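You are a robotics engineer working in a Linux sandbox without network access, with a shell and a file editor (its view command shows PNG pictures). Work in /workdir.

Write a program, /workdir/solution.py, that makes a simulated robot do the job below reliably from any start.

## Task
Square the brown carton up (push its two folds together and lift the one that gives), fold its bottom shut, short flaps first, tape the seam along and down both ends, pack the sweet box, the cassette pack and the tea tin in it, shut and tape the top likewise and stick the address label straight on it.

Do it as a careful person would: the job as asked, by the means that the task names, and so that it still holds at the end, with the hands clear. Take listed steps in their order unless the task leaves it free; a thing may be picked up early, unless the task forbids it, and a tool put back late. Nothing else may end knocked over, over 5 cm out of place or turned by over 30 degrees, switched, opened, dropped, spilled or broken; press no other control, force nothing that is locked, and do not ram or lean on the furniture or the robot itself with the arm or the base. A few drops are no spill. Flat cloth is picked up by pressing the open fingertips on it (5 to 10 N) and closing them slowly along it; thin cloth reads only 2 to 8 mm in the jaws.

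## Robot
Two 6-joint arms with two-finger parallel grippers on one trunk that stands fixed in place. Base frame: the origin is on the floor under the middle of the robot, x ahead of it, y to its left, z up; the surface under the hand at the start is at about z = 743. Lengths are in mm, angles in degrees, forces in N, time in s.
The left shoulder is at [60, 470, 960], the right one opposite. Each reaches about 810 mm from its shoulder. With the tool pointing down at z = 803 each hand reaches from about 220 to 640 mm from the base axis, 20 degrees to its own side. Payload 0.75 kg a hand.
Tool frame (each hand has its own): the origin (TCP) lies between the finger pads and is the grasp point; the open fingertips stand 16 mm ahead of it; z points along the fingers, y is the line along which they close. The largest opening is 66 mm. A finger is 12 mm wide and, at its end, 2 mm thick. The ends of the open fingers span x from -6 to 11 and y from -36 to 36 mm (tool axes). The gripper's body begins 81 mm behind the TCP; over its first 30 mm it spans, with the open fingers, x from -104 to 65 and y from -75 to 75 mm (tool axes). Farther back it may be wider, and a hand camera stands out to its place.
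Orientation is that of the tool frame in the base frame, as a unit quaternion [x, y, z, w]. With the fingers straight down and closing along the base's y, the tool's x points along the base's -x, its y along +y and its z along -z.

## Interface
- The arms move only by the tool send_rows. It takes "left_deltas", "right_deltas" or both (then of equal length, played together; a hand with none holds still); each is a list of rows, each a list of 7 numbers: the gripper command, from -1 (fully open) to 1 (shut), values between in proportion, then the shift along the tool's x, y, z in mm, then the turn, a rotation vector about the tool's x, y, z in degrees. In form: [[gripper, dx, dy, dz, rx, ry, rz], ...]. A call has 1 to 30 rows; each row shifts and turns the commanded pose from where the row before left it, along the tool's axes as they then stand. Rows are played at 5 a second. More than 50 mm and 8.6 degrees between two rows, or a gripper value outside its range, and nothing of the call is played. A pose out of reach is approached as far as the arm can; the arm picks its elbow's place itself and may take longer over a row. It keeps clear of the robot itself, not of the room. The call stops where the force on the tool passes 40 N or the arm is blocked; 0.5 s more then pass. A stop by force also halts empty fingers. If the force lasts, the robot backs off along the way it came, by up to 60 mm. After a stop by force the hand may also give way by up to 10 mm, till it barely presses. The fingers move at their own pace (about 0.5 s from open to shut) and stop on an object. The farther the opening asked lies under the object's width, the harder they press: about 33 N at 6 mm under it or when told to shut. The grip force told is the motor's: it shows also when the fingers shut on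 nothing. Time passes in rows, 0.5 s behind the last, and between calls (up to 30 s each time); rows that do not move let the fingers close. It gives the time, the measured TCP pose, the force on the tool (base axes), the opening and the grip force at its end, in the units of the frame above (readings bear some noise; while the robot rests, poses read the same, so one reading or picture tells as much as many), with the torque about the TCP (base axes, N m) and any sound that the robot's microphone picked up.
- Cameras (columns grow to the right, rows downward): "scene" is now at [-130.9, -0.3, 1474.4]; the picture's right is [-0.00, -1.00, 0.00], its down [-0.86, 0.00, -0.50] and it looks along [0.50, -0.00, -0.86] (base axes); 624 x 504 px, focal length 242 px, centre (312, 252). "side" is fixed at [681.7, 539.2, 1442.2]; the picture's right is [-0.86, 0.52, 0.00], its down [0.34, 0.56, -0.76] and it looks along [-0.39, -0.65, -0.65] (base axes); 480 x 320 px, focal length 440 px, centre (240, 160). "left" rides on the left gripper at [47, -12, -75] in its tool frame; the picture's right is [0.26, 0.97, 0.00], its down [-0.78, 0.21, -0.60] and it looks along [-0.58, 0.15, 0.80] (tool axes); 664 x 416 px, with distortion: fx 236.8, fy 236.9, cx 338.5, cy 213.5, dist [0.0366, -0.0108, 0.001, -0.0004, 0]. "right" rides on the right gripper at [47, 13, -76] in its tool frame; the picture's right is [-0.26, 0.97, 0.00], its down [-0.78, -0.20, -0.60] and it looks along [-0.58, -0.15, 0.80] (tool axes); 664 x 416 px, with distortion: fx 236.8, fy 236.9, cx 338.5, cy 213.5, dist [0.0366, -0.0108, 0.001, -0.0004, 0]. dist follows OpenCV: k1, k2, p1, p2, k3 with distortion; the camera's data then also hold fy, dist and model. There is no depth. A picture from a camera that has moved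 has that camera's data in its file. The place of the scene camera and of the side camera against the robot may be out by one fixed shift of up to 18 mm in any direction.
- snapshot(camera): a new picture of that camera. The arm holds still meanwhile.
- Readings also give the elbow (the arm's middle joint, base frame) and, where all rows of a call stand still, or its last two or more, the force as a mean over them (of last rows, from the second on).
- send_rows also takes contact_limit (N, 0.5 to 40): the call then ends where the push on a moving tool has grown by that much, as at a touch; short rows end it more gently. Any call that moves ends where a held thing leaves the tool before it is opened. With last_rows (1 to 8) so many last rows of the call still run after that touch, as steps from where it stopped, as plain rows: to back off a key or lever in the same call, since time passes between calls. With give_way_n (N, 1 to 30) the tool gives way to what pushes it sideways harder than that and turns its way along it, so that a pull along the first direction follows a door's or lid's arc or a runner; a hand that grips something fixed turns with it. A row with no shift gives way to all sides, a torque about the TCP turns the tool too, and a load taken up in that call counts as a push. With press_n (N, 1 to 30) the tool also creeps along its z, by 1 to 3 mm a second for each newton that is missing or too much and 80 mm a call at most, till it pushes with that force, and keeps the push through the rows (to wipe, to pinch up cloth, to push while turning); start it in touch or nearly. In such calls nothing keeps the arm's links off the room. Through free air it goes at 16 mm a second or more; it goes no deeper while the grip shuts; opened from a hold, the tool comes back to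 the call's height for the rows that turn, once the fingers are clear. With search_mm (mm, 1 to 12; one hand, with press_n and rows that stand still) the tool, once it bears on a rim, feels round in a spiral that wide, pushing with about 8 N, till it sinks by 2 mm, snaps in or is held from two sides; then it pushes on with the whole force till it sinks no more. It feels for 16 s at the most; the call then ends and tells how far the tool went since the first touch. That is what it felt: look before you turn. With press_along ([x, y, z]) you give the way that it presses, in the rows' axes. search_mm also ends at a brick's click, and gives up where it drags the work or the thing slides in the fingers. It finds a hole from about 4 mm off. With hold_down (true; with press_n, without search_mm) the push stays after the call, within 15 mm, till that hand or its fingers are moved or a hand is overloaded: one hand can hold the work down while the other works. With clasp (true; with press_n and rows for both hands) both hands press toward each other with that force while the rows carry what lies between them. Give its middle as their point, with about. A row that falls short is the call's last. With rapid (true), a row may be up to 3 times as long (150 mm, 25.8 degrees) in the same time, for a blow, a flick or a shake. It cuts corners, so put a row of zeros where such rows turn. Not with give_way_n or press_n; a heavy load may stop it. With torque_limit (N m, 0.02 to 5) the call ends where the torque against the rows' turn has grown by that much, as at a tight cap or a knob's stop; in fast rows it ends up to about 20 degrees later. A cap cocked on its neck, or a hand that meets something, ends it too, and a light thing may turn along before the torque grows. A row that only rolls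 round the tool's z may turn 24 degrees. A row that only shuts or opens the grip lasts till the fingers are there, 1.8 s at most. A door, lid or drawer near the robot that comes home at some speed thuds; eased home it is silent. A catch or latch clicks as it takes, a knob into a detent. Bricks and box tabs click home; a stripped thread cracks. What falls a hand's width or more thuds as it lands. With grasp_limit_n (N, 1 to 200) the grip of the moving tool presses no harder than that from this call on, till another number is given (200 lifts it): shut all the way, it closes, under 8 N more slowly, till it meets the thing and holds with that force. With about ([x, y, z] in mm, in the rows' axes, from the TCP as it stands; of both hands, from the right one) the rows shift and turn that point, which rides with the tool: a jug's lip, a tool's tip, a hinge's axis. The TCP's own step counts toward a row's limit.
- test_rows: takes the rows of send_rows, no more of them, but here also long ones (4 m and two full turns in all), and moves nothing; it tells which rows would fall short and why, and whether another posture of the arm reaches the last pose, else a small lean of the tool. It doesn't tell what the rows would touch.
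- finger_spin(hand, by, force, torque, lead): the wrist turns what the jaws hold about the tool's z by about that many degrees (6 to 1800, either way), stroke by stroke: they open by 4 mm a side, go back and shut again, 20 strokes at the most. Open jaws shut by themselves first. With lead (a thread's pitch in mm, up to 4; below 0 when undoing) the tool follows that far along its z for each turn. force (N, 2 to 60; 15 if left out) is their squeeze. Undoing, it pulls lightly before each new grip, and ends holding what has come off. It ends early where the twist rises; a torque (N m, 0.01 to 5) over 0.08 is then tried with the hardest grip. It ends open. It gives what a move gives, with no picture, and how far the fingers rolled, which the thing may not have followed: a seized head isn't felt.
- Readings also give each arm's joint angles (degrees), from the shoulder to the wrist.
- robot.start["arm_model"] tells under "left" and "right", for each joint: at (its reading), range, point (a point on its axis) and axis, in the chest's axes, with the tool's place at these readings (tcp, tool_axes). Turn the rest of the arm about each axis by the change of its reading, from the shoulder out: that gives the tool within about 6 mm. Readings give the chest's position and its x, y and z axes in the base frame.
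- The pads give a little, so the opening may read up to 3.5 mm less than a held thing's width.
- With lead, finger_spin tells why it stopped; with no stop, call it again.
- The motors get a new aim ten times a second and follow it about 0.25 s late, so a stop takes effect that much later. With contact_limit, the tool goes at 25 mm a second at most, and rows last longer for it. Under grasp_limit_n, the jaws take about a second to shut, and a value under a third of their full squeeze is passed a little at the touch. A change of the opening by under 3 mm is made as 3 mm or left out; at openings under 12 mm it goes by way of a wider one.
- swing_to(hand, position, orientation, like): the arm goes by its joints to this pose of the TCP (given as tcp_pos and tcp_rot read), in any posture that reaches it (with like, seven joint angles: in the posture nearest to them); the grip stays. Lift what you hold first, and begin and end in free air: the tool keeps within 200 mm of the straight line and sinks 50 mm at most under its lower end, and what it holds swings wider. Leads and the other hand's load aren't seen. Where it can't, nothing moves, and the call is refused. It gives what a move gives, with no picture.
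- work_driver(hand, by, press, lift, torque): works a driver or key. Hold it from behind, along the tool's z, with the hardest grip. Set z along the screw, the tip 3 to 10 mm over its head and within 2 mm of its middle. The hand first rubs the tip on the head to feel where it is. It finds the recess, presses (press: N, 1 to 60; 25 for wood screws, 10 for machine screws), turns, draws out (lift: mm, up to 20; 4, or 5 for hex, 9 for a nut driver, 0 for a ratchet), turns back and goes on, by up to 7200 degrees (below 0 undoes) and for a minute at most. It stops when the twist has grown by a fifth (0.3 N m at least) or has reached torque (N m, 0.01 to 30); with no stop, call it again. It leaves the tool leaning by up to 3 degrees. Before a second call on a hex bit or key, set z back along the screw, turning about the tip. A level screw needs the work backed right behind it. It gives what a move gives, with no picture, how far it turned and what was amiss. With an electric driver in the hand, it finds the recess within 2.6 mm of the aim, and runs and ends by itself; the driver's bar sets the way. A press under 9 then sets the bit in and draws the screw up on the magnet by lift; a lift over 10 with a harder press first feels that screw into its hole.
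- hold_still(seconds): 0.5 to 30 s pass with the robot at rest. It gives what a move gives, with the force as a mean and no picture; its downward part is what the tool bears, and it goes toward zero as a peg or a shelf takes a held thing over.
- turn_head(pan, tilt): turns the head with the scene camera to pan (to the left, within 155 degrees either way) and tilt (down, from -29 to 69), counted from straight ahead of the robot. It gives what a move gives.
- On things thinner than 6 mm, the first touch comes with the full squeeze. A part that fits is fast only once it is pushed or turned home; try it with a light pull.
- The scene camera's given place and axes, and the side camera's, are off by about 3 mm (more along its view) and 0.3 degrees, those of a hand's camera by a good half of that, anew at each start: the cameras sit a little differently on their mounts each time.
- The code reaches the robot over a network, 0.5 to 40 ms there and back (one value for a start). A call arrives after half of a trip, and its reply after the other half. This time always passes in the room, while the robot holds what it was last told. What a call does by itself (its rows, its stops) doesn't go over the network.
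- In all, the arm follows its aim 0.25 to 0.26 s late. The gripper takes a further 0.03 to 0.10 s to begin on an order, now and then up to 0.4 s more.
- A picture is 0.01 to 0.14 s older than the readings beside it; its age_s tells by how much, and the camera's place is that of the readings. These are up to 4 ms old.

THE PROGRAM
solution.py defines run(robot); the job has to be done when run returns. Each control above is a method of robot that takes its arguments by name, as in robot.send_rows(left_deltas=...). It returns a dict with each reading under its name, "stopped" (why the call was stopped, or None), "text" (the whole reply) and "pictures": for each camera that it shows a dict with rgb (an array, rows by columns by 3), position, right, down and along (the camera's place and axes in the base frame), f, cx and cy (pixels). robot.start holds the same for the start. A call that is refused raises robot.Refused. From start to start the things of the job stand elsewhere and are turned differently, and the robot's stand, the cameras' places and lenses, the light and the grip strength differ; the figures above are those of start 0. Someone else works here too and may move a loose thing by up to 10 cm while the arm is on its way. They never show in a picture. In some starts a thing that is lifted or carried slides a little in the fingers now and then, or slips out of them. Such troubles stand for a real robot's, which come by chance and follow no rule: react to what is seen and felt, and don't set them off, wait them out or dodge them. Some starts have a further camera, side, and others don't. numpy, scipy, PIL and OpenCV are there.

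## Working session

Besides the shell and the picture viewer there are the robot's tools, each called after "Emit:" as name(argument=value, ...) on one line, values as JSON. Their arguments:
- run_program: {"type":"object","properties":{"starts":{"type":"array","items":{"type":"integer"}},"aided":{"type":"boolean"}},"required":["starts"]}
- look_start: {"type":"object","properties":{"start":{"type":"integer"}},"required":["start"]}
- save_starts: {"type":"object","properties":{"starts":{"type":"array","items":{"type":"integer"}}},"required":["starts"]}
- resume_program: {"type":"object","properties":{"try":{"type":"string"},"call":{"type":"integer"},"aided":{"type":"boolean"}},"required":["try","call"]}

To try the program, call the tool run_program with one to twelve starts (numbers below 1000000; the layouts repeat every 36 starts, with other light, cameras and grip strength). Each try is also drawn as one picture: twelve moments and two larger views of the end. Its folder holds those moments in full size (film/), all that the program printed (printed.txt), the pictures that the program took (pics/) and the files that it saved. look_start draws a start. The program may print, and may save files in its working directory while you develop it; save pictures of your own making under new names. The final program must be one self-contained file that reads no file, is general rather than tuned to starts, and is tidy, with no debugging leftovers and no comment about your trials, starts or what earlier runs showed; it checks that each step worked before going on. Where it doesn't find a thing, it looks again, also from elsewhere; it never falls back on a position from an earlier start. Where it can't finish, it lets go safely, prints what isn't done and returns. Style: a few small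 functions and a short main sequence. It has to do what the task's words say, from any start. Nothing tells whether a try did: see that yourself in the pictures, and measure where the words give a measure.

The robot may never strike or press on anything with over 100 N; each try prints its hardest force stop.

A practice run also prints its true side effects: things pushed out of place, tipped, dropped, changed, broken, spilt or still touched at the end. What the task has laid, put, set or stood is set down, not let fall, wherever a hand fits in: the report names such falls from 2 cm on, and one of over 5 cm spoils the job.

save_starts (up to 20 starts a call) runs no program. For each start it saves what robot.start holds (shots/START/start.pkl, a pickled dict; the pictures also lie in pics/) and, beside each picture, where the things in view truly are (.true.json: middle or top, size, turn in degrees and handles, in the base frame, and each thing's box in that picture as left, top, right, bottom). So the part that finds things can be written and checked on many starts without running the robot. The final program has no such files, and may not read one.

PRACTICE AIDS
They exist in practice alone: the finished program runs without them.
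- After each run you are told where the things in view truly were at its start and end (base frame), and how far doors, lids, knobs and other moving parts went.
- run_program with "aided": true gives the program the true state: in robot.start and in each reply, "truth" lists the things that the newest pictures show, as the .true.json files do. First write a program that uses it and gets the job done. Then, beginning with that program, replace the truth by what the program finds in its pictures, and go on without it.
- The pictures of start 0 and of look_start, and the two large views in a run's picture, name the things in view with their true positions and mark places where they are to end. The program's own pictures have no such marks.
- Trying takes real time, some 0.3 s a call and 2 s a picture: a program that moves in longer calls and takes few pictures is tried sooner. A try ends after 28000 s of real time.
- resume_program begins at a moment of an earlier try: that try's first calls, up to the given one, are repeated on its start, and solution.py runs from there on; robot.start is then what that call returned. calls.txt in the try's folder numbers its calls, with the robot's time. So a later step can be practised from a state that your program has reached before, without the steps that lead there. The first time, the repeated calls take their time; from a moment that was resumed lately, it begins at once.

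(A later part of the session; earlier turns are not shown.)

Emit:
run_program(starts=[15], aided=true)

```text
start 15: the program ran to its end; ended at 3 s after 5 calls; force stops 0; side effects: none; picture: runs/099_start15/film.png
truly, at the start (base frame, mm): brown carton middle [369.0, -318.0, 734.0], turned -101.0 degrees; sweet box middle [319.0, -130.0, 750.0], turned 11.0 degrees; brown carton inside top [323.0, -309.0, 811.0], turned -101.0 degrees; cassette pack middle [336.0, 0.0, 767.0], turned -149.0 degrees; tea tin middle [465.0, 123.0, 767.0], turned 87.0 degrees; address label middle [536.0, -101.0, 807.0], turned -101.0 degrees; brown carton back wall middle [341.0, -466.0, 743.0], turned to 178.0 degrees (shut 90.0, open 0.0); brown carton left wall middle [376.0, -284.0, 740.0], turned to 2.0 degrees (shut 90.0, open 0.0); brown carton back top flap middle [431.0, -483.0, 743.0], turned to 0.0 degrees (shut 90.0, open 0.0); brown carton front top flap middle [459.0, -336.0, 734.0], turned to 0.0 degrees (shut 90.0, open 0.0); brown carton left top flap middle [462.0, -300.0, 740.0], turned to 0.0 degrees (shut 90.0, open 0.0); brown carton back bottom flap middle [251.0, -448.0, 743.0], turned to 0.0 degrees (shut 90.0, open 0.0); brown carton front bottom flap middle [280.0, -301.0, 734.0], turned to 0.0 degrees (shut 90.0, open 0.0); brown carton left bottom flap middle [290.0, -267.0, 740.0], turned to 0.0 degrees (shut 90.0, open 0.0); brown carton leaflet middle [684.0, -475.0, 865.0], turned -101.0 degrees; red tape gun middle [309.0, -705.0, 761.0], turned -1.0 degrees
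truly, at the end (base frame, mm): brown carton middle [369.0, -318.0, 734.0], turned -101.0 degrees; sweet box middle [319.0, -130.0, 750.0], turned 11.0 degrees; brown carton inside top [323.0, -309.0, 811.0], turned -101.0 degrees; cassette pack middle [336.0, 0.0, 767.0], turned -149.0 degrees; tea tin middle [465.0, 123.0, 767.0], turned 87.0 degrees; address label middle [536.0, -101.0, 807.0], turned -101.0 degrees; brown carton back wall middle [341.0, -466.0, 743.0], turned to 178.0 degrees (shut 90.0, open 0.0); brown carton left wall middle [376.0, -284.0, 740.0], turned to 2.0 degrees (shut 90.0, open 0.0); brown carton back top flap middle [431.0, -483.0, 743.0], turned to 0.0 degrees (shut 90.0, open 0.0); brown carton front top flap middle [459.0, -336.0, 734.0], turned to 0.0 degrees (shut 90.0, open 0.0); brown carton left top flap middle [462.0, -300.0, 740.0], turned to 0.0 degrees (shut 90.0, open 0.0); brown carton back bottom flap middle [251.0, -448.0, 743.0], turned to 0.0 degrees (shut 90.0, open 0.0); brown carton front bottom flap middle [280.0, -301.0, 734.0], turned to 0.0 degrees (shut 90.0, open 0.0); brown carton left bottom flap middle [290.0, -267.0, 740.0], turned to 0.0 degrees (shut 90.0, open 0.0); brown carton leaflet middle [684.0, -475.0, 865.0], turned -101.0 degrees; red tape gun middle [309.0, -705.0, 761.0], turned -1.0 degrees
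truly, parts that move: brown carton back wall turns from 90 (shut) to 0 (open) degrees: 178 at the start, 178 to 178 on the way, 178 at the end; brown carton left wall turns from 90 (shut) to 0 (open) degrees: 2 at the start, 2 to 2 on the way, 2 at the end; brown carton back top flap turns from 90 (shut) to 0 (open) degrees: 0 at the start, 0 to 0 on the way, 0 at the end; brown carton front top flap turns from 90 (shut) to 0 (open) degrees: 0 at the start, 0 to 0 on the way, 0 at the end; brown carton left top flap turns from 90 (shut) to 0 (open) degrees: 0 at the start, 0 to 0 on the way, 0 at the end; brown carton back bottom flap turns from 90 (shut) to 0 (open) degrees: 0 at the start, 0 to 0 on the way, 0 at the end; brown carton front bottom flap turns from 90 (shut) to 0 (open) degrees: 0 at the start, 0 to 0 on the way, 0 at the end; brown carton left bottom flap turns from 90 (shut) to 0 (open) degrees: 0 at the start, 0 to 0 on the way, 0 at the end
```

```bash
cd /workdir; ./outs
```

```text
== 099_start15
KeyError('label feeder') [('run', 1949), ('_run', 1964)]
cpu 0 t 3.0
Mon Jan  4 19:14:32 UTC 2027
```

```bash
cd /workdir && wc src/*.py && cat src/p1_math.py src/p2_shapes.py src/p3_vision.py
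```

```text
  185   885  6140 src/p1_math.py
  117  1042  6685 src/p2_shapes.py
  204  1345 10584 src/p3_vision.py
  270  1695 14011 src/p4_arms.py
  249  1811 15011 src/p5_cell.py
  269  2549 15409 src/p6_ways.py
  127   862  7527 src/p7_plan.py
  302  1516 14947 src/p8_steps.py
   39   188  1615 src/p9_main.py
 1762 11893 91929 total
"""Make up a flat carton, pack it, tape it and label it with a two-armed robot (mm, degrees, N)."""
import contextlib
import itertools
import re
from collections import namedtuple

import cv2
import numpy as np
from scipy.spatial.transform import Rotation

# ---------------------------------------------------------------- geometry

X, Y, UP = np.eye(3)
ZERO = np.zeros(3)
CORNERS = np.array(list(itertools.product((-1.0, 1.0), repeat=3)))


class Failed(Exception):
    """A step did not work."""


class Refused(Failed):
    """The robot did not take a call."""


class Lost(Failed):
    """A thing is not where it should be."""

    def __init__(self, name):
        super().__init__(f"the {name} is not where it should be")
        self.name = name


def first(entry):
    return entry[0]


def best_of(entries, enough=10, patience=2):
    """The entry with the best rating. The longer the search lasts, the lower a rating is enough to end it."""
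    best = None
    for i, entry in enumerate(entries):
        best = max(best or entry, entry, key=first)
        if best[0] > max(enough - i / patience, enough / 2):
            break
    return best


def norm(v):
    return np.linalg.norm(v, axis=-1)


def unit(v):
    return np.asarray(v, float) / norm(v)


def sin(angle):
    return np.sin(np.radians(angle))


def cos(angle):
    return np.cos(np.radians(angle))


def acos(value):
    return np.degrees(np.arccos(np.clip(value, -1, 1)))


def heading(v):
    return np.degrees(np.arctan2(v[1], v[0]))


def wrap(angle, period=360):
    return (angle + period / 2) % period - period / 2


def rot(vector):
    """The rotation matrix of a rotation vector, or those of a list of them."""
    vector = np.radians(np.asarray(vector, float))
    return cv2.Rodrigues(vector)[0] if vector.ndim == 1 else Rotation.from_rotvec(vector).as_matrix()


def rotvec(R):
    return np.degrees(Rotation.from_matrix(R[:3, :3]).as_rotvec())


def pose(p=ZERO, R=np.eye(3)):
    T = np.zeros(max(np.shape(p)[:-1], R.shape[:-2]) + (4, 4))
    T[..., :3, :3], T[..., :3, 3], T[..., 3, 3] = R, p, 1
    return T


def turn(vector, about=ZERO):
    """The turn by a rotation vector about a point."""
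    R = rot(vector)
    return pose(about - R @ about, R)


def inv(T):
    return np.linalg.inv(T)


def apply(T, points):
    points = np.asarray(points, float)
    return points @ T[..., :3, :3].swapaxes(-1, -2) + (T[..., :3, 3] if points.ndim == 1 else T[..., None, :3, 3])


def axes(z, x):
    """The orientation with this z axis whose x axis is nearest to the given one."""
    z = unit(z)
    y = unit(np.cross(z, x))
    return np.column_stack([np.cross(y, z), y, z])


def between(A, B, shares):
    return pose(A[:3, 3] + np.outer(shares, (B - A)[:3, 3]), A[:3, :3] @ rot(np.outer(shares, rotvec(inv(A) @ B))))


def steps(A, B, length, angle):
    """How many steps of this length and angle lead from one pose to the other."""
    turned = acos((np.sum(A[:3, :3] * B[:3, :3]) - 1) / 2)
    return int(max(norm((A - B)[:3, 3]) / length, turned / angle)) + 1


def shares(count):
    return np.arange(1, count + 1) / count


# ---------------------------------------------------------------- the arms' build

SIDE = {"left": 1, "right": -1}
OTHER = {"left": "right", "right": "left"}
SHOULDER = {hand: np.array([60, 470.0 * side, 960]) for hand, side in SIDE.items()}
UPPER_ARM, FOREARM, HAND, ELBOW_BEND = 305.94, 300.0, 199.8, 11.31
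TOOL_AXES = axes(X, -UP)
LOWEST, HIGHEST = np.array([[-100, -95, 28, -166, -99, -166], [120, 65, 168, 166, 120, 166]])


def links(hand, q):
    """The poses of the upper arm, the forearm, the wrist and the tool, for a posture or a list of them."""
    q = (np.asarray(q) * [-SIDE[hand], 1, 1, -SIDE[hand], 1, -SIDE[hand]]).T[..., None]
    waist = rot(UP * q[0])
    upper = pose(SHOULDER[hand], waist @ rot(Y * (q[1] + ELBOW_BEND - 90)))
    fore = pose(apply(upper, X * UPPER_ARM), waist @ rot(Y * (q[1] + q[2] - 90)) @ rot(X * q[3]))
    wrist = fore @ pose(X * FOREARM, rot(Y * q[4]))
    return upper, fore, wrist, wrist @ pose(X * HAND, rot(X * q[5]) @ TOOL_AXES)


def forward(hand, q):
    return links(hand, q)[3]


def inverse(hand, poses, bend=1):
    """The postures along a list of poses, with the wrist bent down (1) or up (-1)."""
    wrist = poses[:, :3, 3] - HAND * poses[:, :3, 2] - SHOULDER[hand]
    d, waist = np.minimum(norm(wrist), UPPER_ARM + FOREARM), heading(wrist.T)
    lift = acos(wrist[:, 2] / norm(wrist)) - acos((UPPER_ARM**2 + d * d - FOREARM**2) / (2 * UPPER_ARM * d))
    elbow = 180 - acos((UPPER_ARM**2 + FOREARM**2 - d * d) / (2 * UPPER_ARM * FOREARM))
    fore = rot(np.outer(waist, UP)) @ rot(np.outer(lift + elbow - 90, Y))
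    M = np.moveaxis(fore.swapaxes(1, 2) @ poses[:, :3, :3] @ TOOL_AXES.T, 0, 2)
    roll, spin = (np.unwrap(heading(bend * np.array(v)), period=360) for v in ((-M[2, 0], M[1, 0]), (M[0, 2], M[0, 1])))
    short = (norm(wrist) - d) / 2
    q = [waist, lift - ELBOW_BEND, elbow + ELBOW_BEND - short, roll, bend * acos(M[0, 0]), spin]
    return np.column_stack(q) * [-SIDE[hand], 1, 1, -SIDE[hand], 1, -SIDE[hand]]


def shifted(hand, start, shift):
    """The posture that shifts the tool. It turns a little where the joints would have to go far to keep it from turning."""
    q, goal = np.array(start, float), pose(shift) @ forward(hand, start)
    for _ in range(6):
        T = forward(hand, q + np.eye(7, 6, -1))
        now, *nudged = np.hstack([T[:, :3, 3] - goal[:3, 3], 80 * (T - goal)[:, :3, :3].reshape(7, 9)])
        J = np.array(nudged) - now
        q = np.clip(q - np.linalg.solve(J @ J.T + 0.2 * np.eye(6), J @ now + 0.2 * (q - start)), LOWEST, HIGHEST)
    return q


def joint_torques(hand, q, force, point):
    """The torques (N m) with which a point of the tool pushes with this force."""
    upper, fore, wrist, tool = links(hand, q)
    mirror = -SIDE[hand]
    ways = [mirror * UP, upper[:3, 1], upper[:3, 1], mirror * fore[:3, 0], wrist[:3, 1], mirror * wrist[:3, 0]]
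    levers = apply(tool, point) - np.array([upper, upper, fore, wrist, wrist, wrist])[:, :3, 3]
    return np.cross(ways, levers) @ force / 1000


# ---------------------------------------------------------------- shapes

# A block's pose, its half sizes, the lines that show on it, and its colour where that helps to find it.
Part = namedtuple("Part", "T half edges colour")
EDGE_ENDS = [(i, j) for i in range(8) for j in range(i) if bin(i ^ j).count("1") == 1]
NO_EDGES = np.zeros((0, 2, 3))
PURPLE, BLUE, GREEN, RED = (95, 48, 80), (45, 78, 130), (65, 105, 58), (175, 58, 48)
BROWN, BLACK, WHITE = (165, 120, 78), (52, 50, 48), (205, 188, 168)


def block(T, low, high, colour=None):
    low, high = np.array(low, float), np.array(high, float)
    half = np.abs(high - low) / 2
    return Part(T @ pose((low + high) / 2), half, (CORNERS * half)[EDGE_ENDS], colour)


def drum(T, centre, radius, low, high, colour=None, rims=(1,)):
    angles, half = np.linspace(0, 360, 17 if radius > 20 else 11), (high - low) / 2
    ring = np.column_stack([cos(angles), sin(angles), 0 * angles]) * radius / cos(0.42 * angles[1])
    edges = np.concatenate([np.stack([ring[:-1], ring[1:]], 1) + UP * rim * half for rim in rims])
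    return Part(T @ pose([*centre, low + half]), np.array([0.8 * radius, 0.8 * radius, half]), edges, colour)


def balls(radius, *points):
    return np.array([[*point, radius] for point in points], float)


GRIPPER = [((-38, -75, -111), (38, 75, -72)), ((-104, -28, -125), (-38, 28, -75)), ((38, -28, -105), (65, 28, -68))]
LINK_BALLS = [balls(55, (200, 0, 20), (300, 0, 20)), balls(42, *np.outer(range(60, 301, 60), X)),
              balls(38, X * 40, X * 70),
              np.vstack([balls(21, *itertools.product((-19, 19), (-56, -19, 19, 56), [-91])),
                         balls(28, (-80, 0, -100), (-55, 0, -100)), balls(18, (48, 0, -86)),
                         *[balls(0, *itertools.product(*zip(*box))) for box in GRIPPER]])]
BODY_BALLS = sum(map(len, LINK_BALLS))
PLATE_TOP = 833
PLATE = block(pose(), (-310, -605, 770), (176, 605, PLATE_TOP))
TRUNK = [PLATE, block(pose(), (-250, -45, 830), (-160, 45, 1400)), block(pose(), (-250, -70, 1380), (-80, 70, 1550)),
         *[block(pose(place), (-70, -70, -130), (70, 70, 20)) for place in SHOULDER.values()]]


def finger_points(width, side):
    """The corners of a finger in the tool frame."""
    sections = [(16, -6, 7, 2.5), (-38, -12, 22, 25), (-66, -14, 22, 26)]
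    return np.array([[x, side * (width / 2 + y), z] for z, a, b, t in sections for x in (a, b) for y in (0, t)])


def arm_balls(hand, q, width, held):
    """The middles and radii of balls that fill an arm and what it holds, for a list of postures."""
    fingers = [balls(r, (2, side * (width / 2 + y), z)) for side in (1, -1)
               for y, z, r in ((1, 12, 4), (6, -10, 9), (12, -35, 15), (13, -58, 17))]
    sets = [*LINK_BALLS[:3], np.vstack([LINK_BALLS[3], *fingers, held])]
    return np.concatenate([apply(T, s[:, :3]) for T, s in zip(links(hand, q), sets)], 1), np.vstack(sets)[:, 3]


def arm_parts(hand, q):
    upper, fore, wrist, tool = links(hand, q)
    return [block(upper, (-30, -45, -40), (335, 45, 85)), block(fore, (-30, -42, -42), (325, 42, 42)),
            block(wrist, (0, -35, -35), (90, 35, 35)), *[block(tool, *box) for box in GRIPPER]]


def distance(points, parts):
    """How far each point is from the nearest of the parts; below 0 inside of one."""
    nearest = np.full(points.shape[:-1], 999.0)
    for part in parts:
        out = np.abs(apply(inv(part.T), points)) - part.half
        nearest = np.minimum(nearest, norm(np.maximum(out, 0)) + np.minimum(out.max(-1), 0))
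    return nearest


CARD = 3.5                          # the carton's board
LENGTH, WIDTH, FLAP = 220, 150, 75.5
END, FLANK, LID = LENGTH / 2 + CARD, WIDTH / 2 + CARD, 54.7     # from its middle to its outer faces
LONG, SHORT = [0, 2], [1, 3]        # the flaps, counted round the carton
NEAR, FAR = LONG
STAND = 53.5 + FLAP                 # and to the ends of its unfolded flaps


def carton_walls(T, square):
    """Each wall's frame (x along it, y into the carton, z to the upper flaps), half length and half height."""
    corner = T @ pose((-LENGTH / 2 - WIDTH / 2 * cos(square), -WIDTH / 2 * sin(square), 0))
    for length, height, bend in [(LENGTH, 53, square), (WIDTH, 49, 180 - square)] * 2:
        yield corner @ pose((length / 2, -CARD / 2, 0)), length / 2, height
        corner = corner @ pose(X * length, rot(UP * bend))


def carton_parts(T, square, upper, lower):
    """The walls and flaps. upper and lower are the angles of the flaps at either end, or None where that end is taped."""
    ends = {1: upper, -1: lower}
    parts = [block(T, (-END + 3, -FLANK, way * 47), (END - 3, FLANK, way * LID), BROWN) for way in ends if ends[way] is None]
    parts = [part._replace(edges=part.edges[part.edges[..., 2].min(1) > 0]) for part in parts]
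    for i, (wall, length, height) in enumerate(carton_walls(T, square)):
        parts.append(block(wall, (-length, -CARD / 2, -height), (length, CARD / 2, height), BROWN))
        for way in (way for way in ends if ends[way] is not None):
            hinge, half = wall @ pose(UP * way * height, rot(-X * way * ends[way][i])), length - (1, 4)[i % 2]
            parts.append(block(hinge, (-half, -CARD / 2, 0), (half, CARD / 2, way * FLAP), BROWN))
    return parts


GOODS = {"sweet box": (150, 44, 36), "cassette pack": (110, 36, 70), "tea tin": (54, 54, 70)}
ROLLER = np.array([141.0, -51, 29])      # on the tape gun
GUN_BALLS = np.vstack([balls(32, (60, 10, 29), (8, 10, 29), (34, 36, 29), (34, -16, 29)), balls(18, (-140, -17, 29)),
                       balls(29, (128, -40, 29), (90, -30, 29))])
HINGE = np.array([LENGTH + CARD, WIDTH + CARD]) / 2      # how far the short and the long flaps' hinges are from the middle
# How the goods may come to lie after a fall.
TOPPLED = {name: pose((0, GOODS[name][2] / 2, GOODS[name][1] / 2), rot(X * 90)) for name in ("cassette pack", "tea tin")}

OFFERED = pose((0, -38.4, 75))      # the label on its feeder
SHAPES = {
    "sweet box": lambda T: [block(T, (-75, -22, 0), (75, 22, 36), PURPLE)],
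    "cassette pack": lambda T: [block(T, (-55, -18, 0), (55, 18, 70), BLUE)],
    "tea tin": lambda T: [drum(T, (0, 0), 27, 0, 70, GREEN, (1, -1))],
    "tape gun": lambda T: [block(T, (-153, -27.3, 14), (-25.5, -8, 42), RED), drum(T, (35, 8.5), 38.5, 52, 52.5, RED),
                           drum(T, (35, 8.5), 54, 3, 52.5), drum(T, ROLLER[:2], 12, 3, 53)],
    "label": lambda T: [block(T, (-30, -45, 0.2), (30, 45, 0.3), WHITE)],
    "feeder": lambda T: [block(T, (-59.3, -49.5, 0), (59.3, 58, 73.3), BLACK), *SHAPES["label"](T @ OFFERED)],
    "leaflet": lambda T: [block(T @ pose(Y * -92, rot(X * 61.3)), (-211, 0, -0.5), (211, 302, 0), WHITE)],
}
# ---------------------------------------------------------------- matching shapes to pictures


class View:
    """A picture, with the arms' readings at that moment."""

    def __init__(self, camera, picture, joints, widths):
        self.camera, self.picture, self.joints, self.widths = camera, picture, joints, widths
        self.rgb = np.ascontiguousarray(picture["rgb"], np.uint8)
        self.told = pose(picture["position"], axes(picture["along"], picture["right"]))
        self.blurs, self.mask = {}, None

    def place(self, state):
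        """Where the camera truly is."""
        error = state[self.camera + " camera"]
        if self.camera == "scene":
            return pose(self.told[:3, 3] + error[:3], rot(error[3:]) @ self.told[:3, :3])
        hand, q = self.camera, self.joints[self.camera]
        return forward(hand, q + state[hand]) @ inv(forward(hand, q)) @ self.told @ pose(error[:3], rot(error[3:]))

    def pixels(self, points):
        """The pixels of points given in the camera's axes."""
        c, z = self.picture, np.maximum(points[..., 2], 1.0)
        x, y = points[..., 0] / z, points[..., 1] / z
        if c.get("dist") is not None:
            r = np.minimum(x * x + y * y, 3.0)
            bulge = 1 + c["dist"][0] * r + c["dist"][1] * r * r
            x, y = x * bulge + c["dist"][3] * r, y * bulge + c["dist"][2] * r
        return np.clip(np.stack([c["cx"] + c["f"] * x, c["cy"] + c.get("fy", c["f"]) * y], -1) - 0.5, -9000, 9000)

    def project(self, state, points):
        return self.pixels(apply(inv(self.place(state)), points))

    def blurred(self, sigma):
        if sigma not in self.blurs:
            self.blurs[sigma] = cv2.GaussianBlur(np.sqrt(self.rgb.astype(np.float32) + 10) / 6, (0, 0), sigma)
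        return self.blurs[sigma]

    def clear(self, state):
        """The mask of the pixels that no arm hides."""
        if self.mask is not None:
            return self.mask
        mask = np.zeros(self.rgb.shape[:2], np.uint8)
        mask[2:-2, 2:-2] = 1
        for hand in SIDE:
            q = self.joints[hand] + state[hand]
            hulls = [apply(forward(hand, q), finger_points(self.widths[hand], side)) for side in (1, -1)]
            if hand != self.camera:
                hulls += [apply(part.T, CORNERS * part.half) for part in arm_parts(hand, q)]
            for hull in hulls:
                hull = apply(inv(self.place(state)), hull)
                if hull[:, 2].min() > 5:
                    cv2.fillConvexPoly(mask, cv2.convexHull(self.pixels(hull).astype(np.int32)), 0)
        self.mask = cv2.erode(mask, np.ones((3, 3) if self.camera == "scene" else (15, 15), np.uint8))
        return self.mask


def sample(image, uv):
    flat = uv.reshape(-1, 2).astype(np.float32)
    grid = np.resize(flat, (len(flat) // 1000 + 1, 1000, 2))
    values = cv2.remap(image, grid, None, cv2.INTER_LINEAR, borderMode=cv2.BORDER_REPLICATE)
    return values.reshape(-1, *image.shape[2:])[:len(flat)].reshape(uv.shape[:-1] + image.shape[2:])


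def hidden(eye, points, parts):
    result = np.zeros(points.shape[:-1], bool)
    for part in parts:
        start, half = apply(inv(part.T), eye), part.half - 0.3
        if half.min() > 0:
            ray = apply(inv(part.T), points) - start + 1e-9
            a, b = (-half - start) / ray, (half - start) / ray
            enter, leave = np.minimum(a, b).max(-1), np.maximum(a, b).min(-1)
            result |= (enter < leave) & (enter > 0) & (enter < 1)
    return result


def seen_strokes(view, state, parts, others=(), pixels=10, masked=True):
    """Short pieces of the parts' edges that are in sight: the part of each, and its ends on that part."""
    eye, owners, ends = view.place(state)[:3, 3], [], [NO_EDGES]
    for i, part in enumerate(parts):
        for a, b in part.edges:
            away = norm(apply(part.T, (a + b) / 2) - eye)
            size = max(min(12, away / 15), pixels * away / view.picture["f"])
            if norm(b - a) > 6:
                cuts = np.linspace(a, b, max(1, round(norm(b - a) / size)) + 1)
                ends.append(np.stack([cuts[:-1], cuts[1:]], 1) / part.half)
                owners += [i] * (len(cuts) - 1)
    owners, ends = np.array(owners, int), np.concatenate(ends)
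    world = stroke_ends(parts, owners, ends)
    local = apply(inv(view.place(state)), world)
    uv = view.pixels(local)
    keep = (local[..., 2].min(1) > 15) & (norm(uv[:, 1] - uv[:, 0]) > 2) & ~hidden(eye, world.mean(1), [*parts, *others])
    if masked:
        keep &= sample(view.clear(state), uv).all(1)
    return owners[keep], ends[keep]


def stroke_ends(parts, owners, ends):
    T = np.array([part.T * (*part.half, 1) for part in parts])[owners]
    return np.einsum("nij,nkj->nki", T[:, :3, :3], ends) + T[:, None, :3, 3]


def across(uv, count=5):
    """Points along strokes given by their ends, and the strokes' normals."""
    way = uv[..., 1, :] - uv[..., 0, :]
    points = uv[..., :1, :] + way[..., None, :] * np.linspace(0.1, 0.9, count)[:, None]
    return points, way[..., ::-1] * (1, -1) / (norm(way)[..., None] + 1e-6)


def edge_score(view, uv, sigma):
    """For each stroke, how clearly (0 to 1) the picture has an edge along it."""
    points, normal = across(uv, 3)
    reach, image = normal[..., None, :] * (0.5 + sigma), view.blurred(sigma)
    steps = sample(image, points + reach) - sample(image, points - reach)
    mean = steps.mean(-2)
    strength = np.maximum(norm(mean) - 0.8 * norm(steps - mean[..., None, :]).mean(-1), 0)
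    return strength / (strength + 0.08)


def likeness(view, uv, colour):
    """How like the colour (0 to 1) these pixels are, in any light."""
    ratio = 2 * np.log(sample(view.blurred(0.7), uv) * 6 / np.sqrt(np.add(colour, 10)))
    light = ratio.mean(-1, keepdims=True)
    return np.exp(-((ratio - light) ** 2).sum(-1) / 0.09 - light[..., 0] ** 2 / 0.6)


def find_edges(view, uv, reach):
    """For each stroke the nearest clear edge: a point on it, its normal and a weight."""
    points, normal = across(uv, 7)
    offsets = np.arange(-reach - 1.5, reach + 1.6, 0.5)
    profile = sample(view.blurred(0.7), points[:, None] + offsets[:, None, None] * normal[:, None, None]).mean(2)
    slope, offsets = norm(profile[:, 2:] ** 2 - profile[:, :-2] ** 2), offsets[2:-2]
    slope /= 2 * profile.mean((1, 2))[:, None]
    before, peak, after = slope[:, :-2], slope[:, 1:-1], slope[:, 2:]
    merit = ((peak >= before) & (peak > after)) * peak / (peak + 0.06) * np.exp(-0.7 * (offsets / reach) ** 2)
    pick = np.arange(len(uv)), merit.argmax(1)
    fine = 0.25 * (after[pick] - before[pick]) / (np.abs(2 * peak[pick] - before[pick] - after[pick]) + 1e-6)
    weight = np.clip((peak[pick] - 0.015) / 0.04, 0, 1) * (merit[pick] > 0)
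    return uv.mean(1) + normal * (offsets[pick[1]] + np.clip(fine, -1, 1))[:, None], normal, weight


def fit_edges(views, state, shape, priors, others=(), reaches=(4, 3, 2, 1.5)):
    """Adjust the entries of state named in priors (mean, spread) till shape() lies on the pictures' edges.

    Gives, for each view, the share of the strokes that met an edge."""
    slots = [(name, i) for name, (_, spread) in priors.items() for i in np.flatnonzero(spread)]
    mean, spread = (np.array([priors[name][k][i] for name, i in slots], float) for k in (0, 1))
    for reach in reaches:
        parts = shape()
        strokes = [seen_strokes(view, state, parts, others) for view in views]
        found = [find_edges(view, view.project(state, stroke_ends(parts, *s)), reach)
                 for view, s in zip(views, strokes)]

        def misses():
            now = shape()
            return np.concatenate([((view.project(state, stroke_ends(now, *s)).mean(1) - f[0]) * f[1]).sum(1)
                                   for view, s, f in zip(views, strokes, found)])

        miss, weight, columns = misses(), np.concatenate([f[2] for f in found]), []
        for name, i in slots:
            state[name][i] += 0.02
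            columns.append((misses() - miss) / 0.02)
            state[name][i] -= 0.02
        J, step = np.array(columns).T, np.zeros(len(slots))
        pull = (np.array([state[name][i] for name, i in slots]) - mean) / spread**2
        for scale in np.geomspace(reach, 0.25 * reach, 6):
            w = weight / (1 + ((miss + J @ step) / scale) ** 2) ** 2
            step = -np.linalg.solve(J.T @ (J * w[:, None]) + np.diag(spread**-2.0), J.T @ (w * miss) + pull)
        for (name, i), change in zip(slots, step):
            state[name][i] += change
    met = np.split(weight * (np.abs(miss + J @ step) < 1), np.cumsum([len(f[2]) for f in found])[:-1])
    return np.array([m.sum() / (len(m) + 3) for m in met])


def match(view, state, parts, others, shifts, blur):
    """How well (0 to 1) the parts match the picture by edges and colour when they are moved by each of the shifts."""
    def mean_in_sight(values, points):
        seen = ~hidden(view.place(state)[:3, 3], points, others) * sample(view.clear(state), view.project(state, points))
        return (values * seen).sum(1) / (seen.sum(1) + 0.1 * seen.shape[1] + 0.1)

    inside = 0.75 * CORNERS if len(parts) > 1 else np.vstack([CORNERS * (share, 0.75, 0.75) for share in (0.2, 0.5, 0.75, 0.9)])
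    spots = [(apply(part.T, inside * part.half) + shifts[:, None], part.colour) for part in parts if part.colour]
    colours = mean_in_sight(np.hstack([likeness(view, view.project(state, points), colour) for points, colour in spots]),
                            np.hstack([points for points, _ in spots]))
    likely, edges = colours >= 0.75 * colours.max(), np.zeros(len(shifts))
    ends = stroke_ends(parts, *seen_strokes(view, state, parts, (), 9 * blur, masked=False))
    if len(ends):
        ends = ends[::len(ends) // 120 + 1] + shifts[likely, None, None]
        edges[likely] = mean_in_sight(edge_score(view, view.project(state, ends), blur), ends.mean(2))
    return edges * np.sqrt(colours)


def search(score, start, spread, count=300, rounds=6):
    """The best of clouds of trial values that close in on the highest score."""
    random = np.random.default_rng(0)
    mean, cover, best = np.array(start, float), np.diag(np.square(spread, dtype=float)), np.array(start, float)
    for _ in range(rounds):
        trials = np.vstack([best, random.multivariate_normal(mean, cover, count)])
        elite = trials[np.argsort(-score(trials))[:max(8, count // 15)]]
        cover = 0.5 * (elite - mean).T @ (elite - mean) / len(elite) + 0.5 * np.atleast_2d(np.cov(elite.T))
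        best, mean = elite[0], elite.mean(0)
    return best
```

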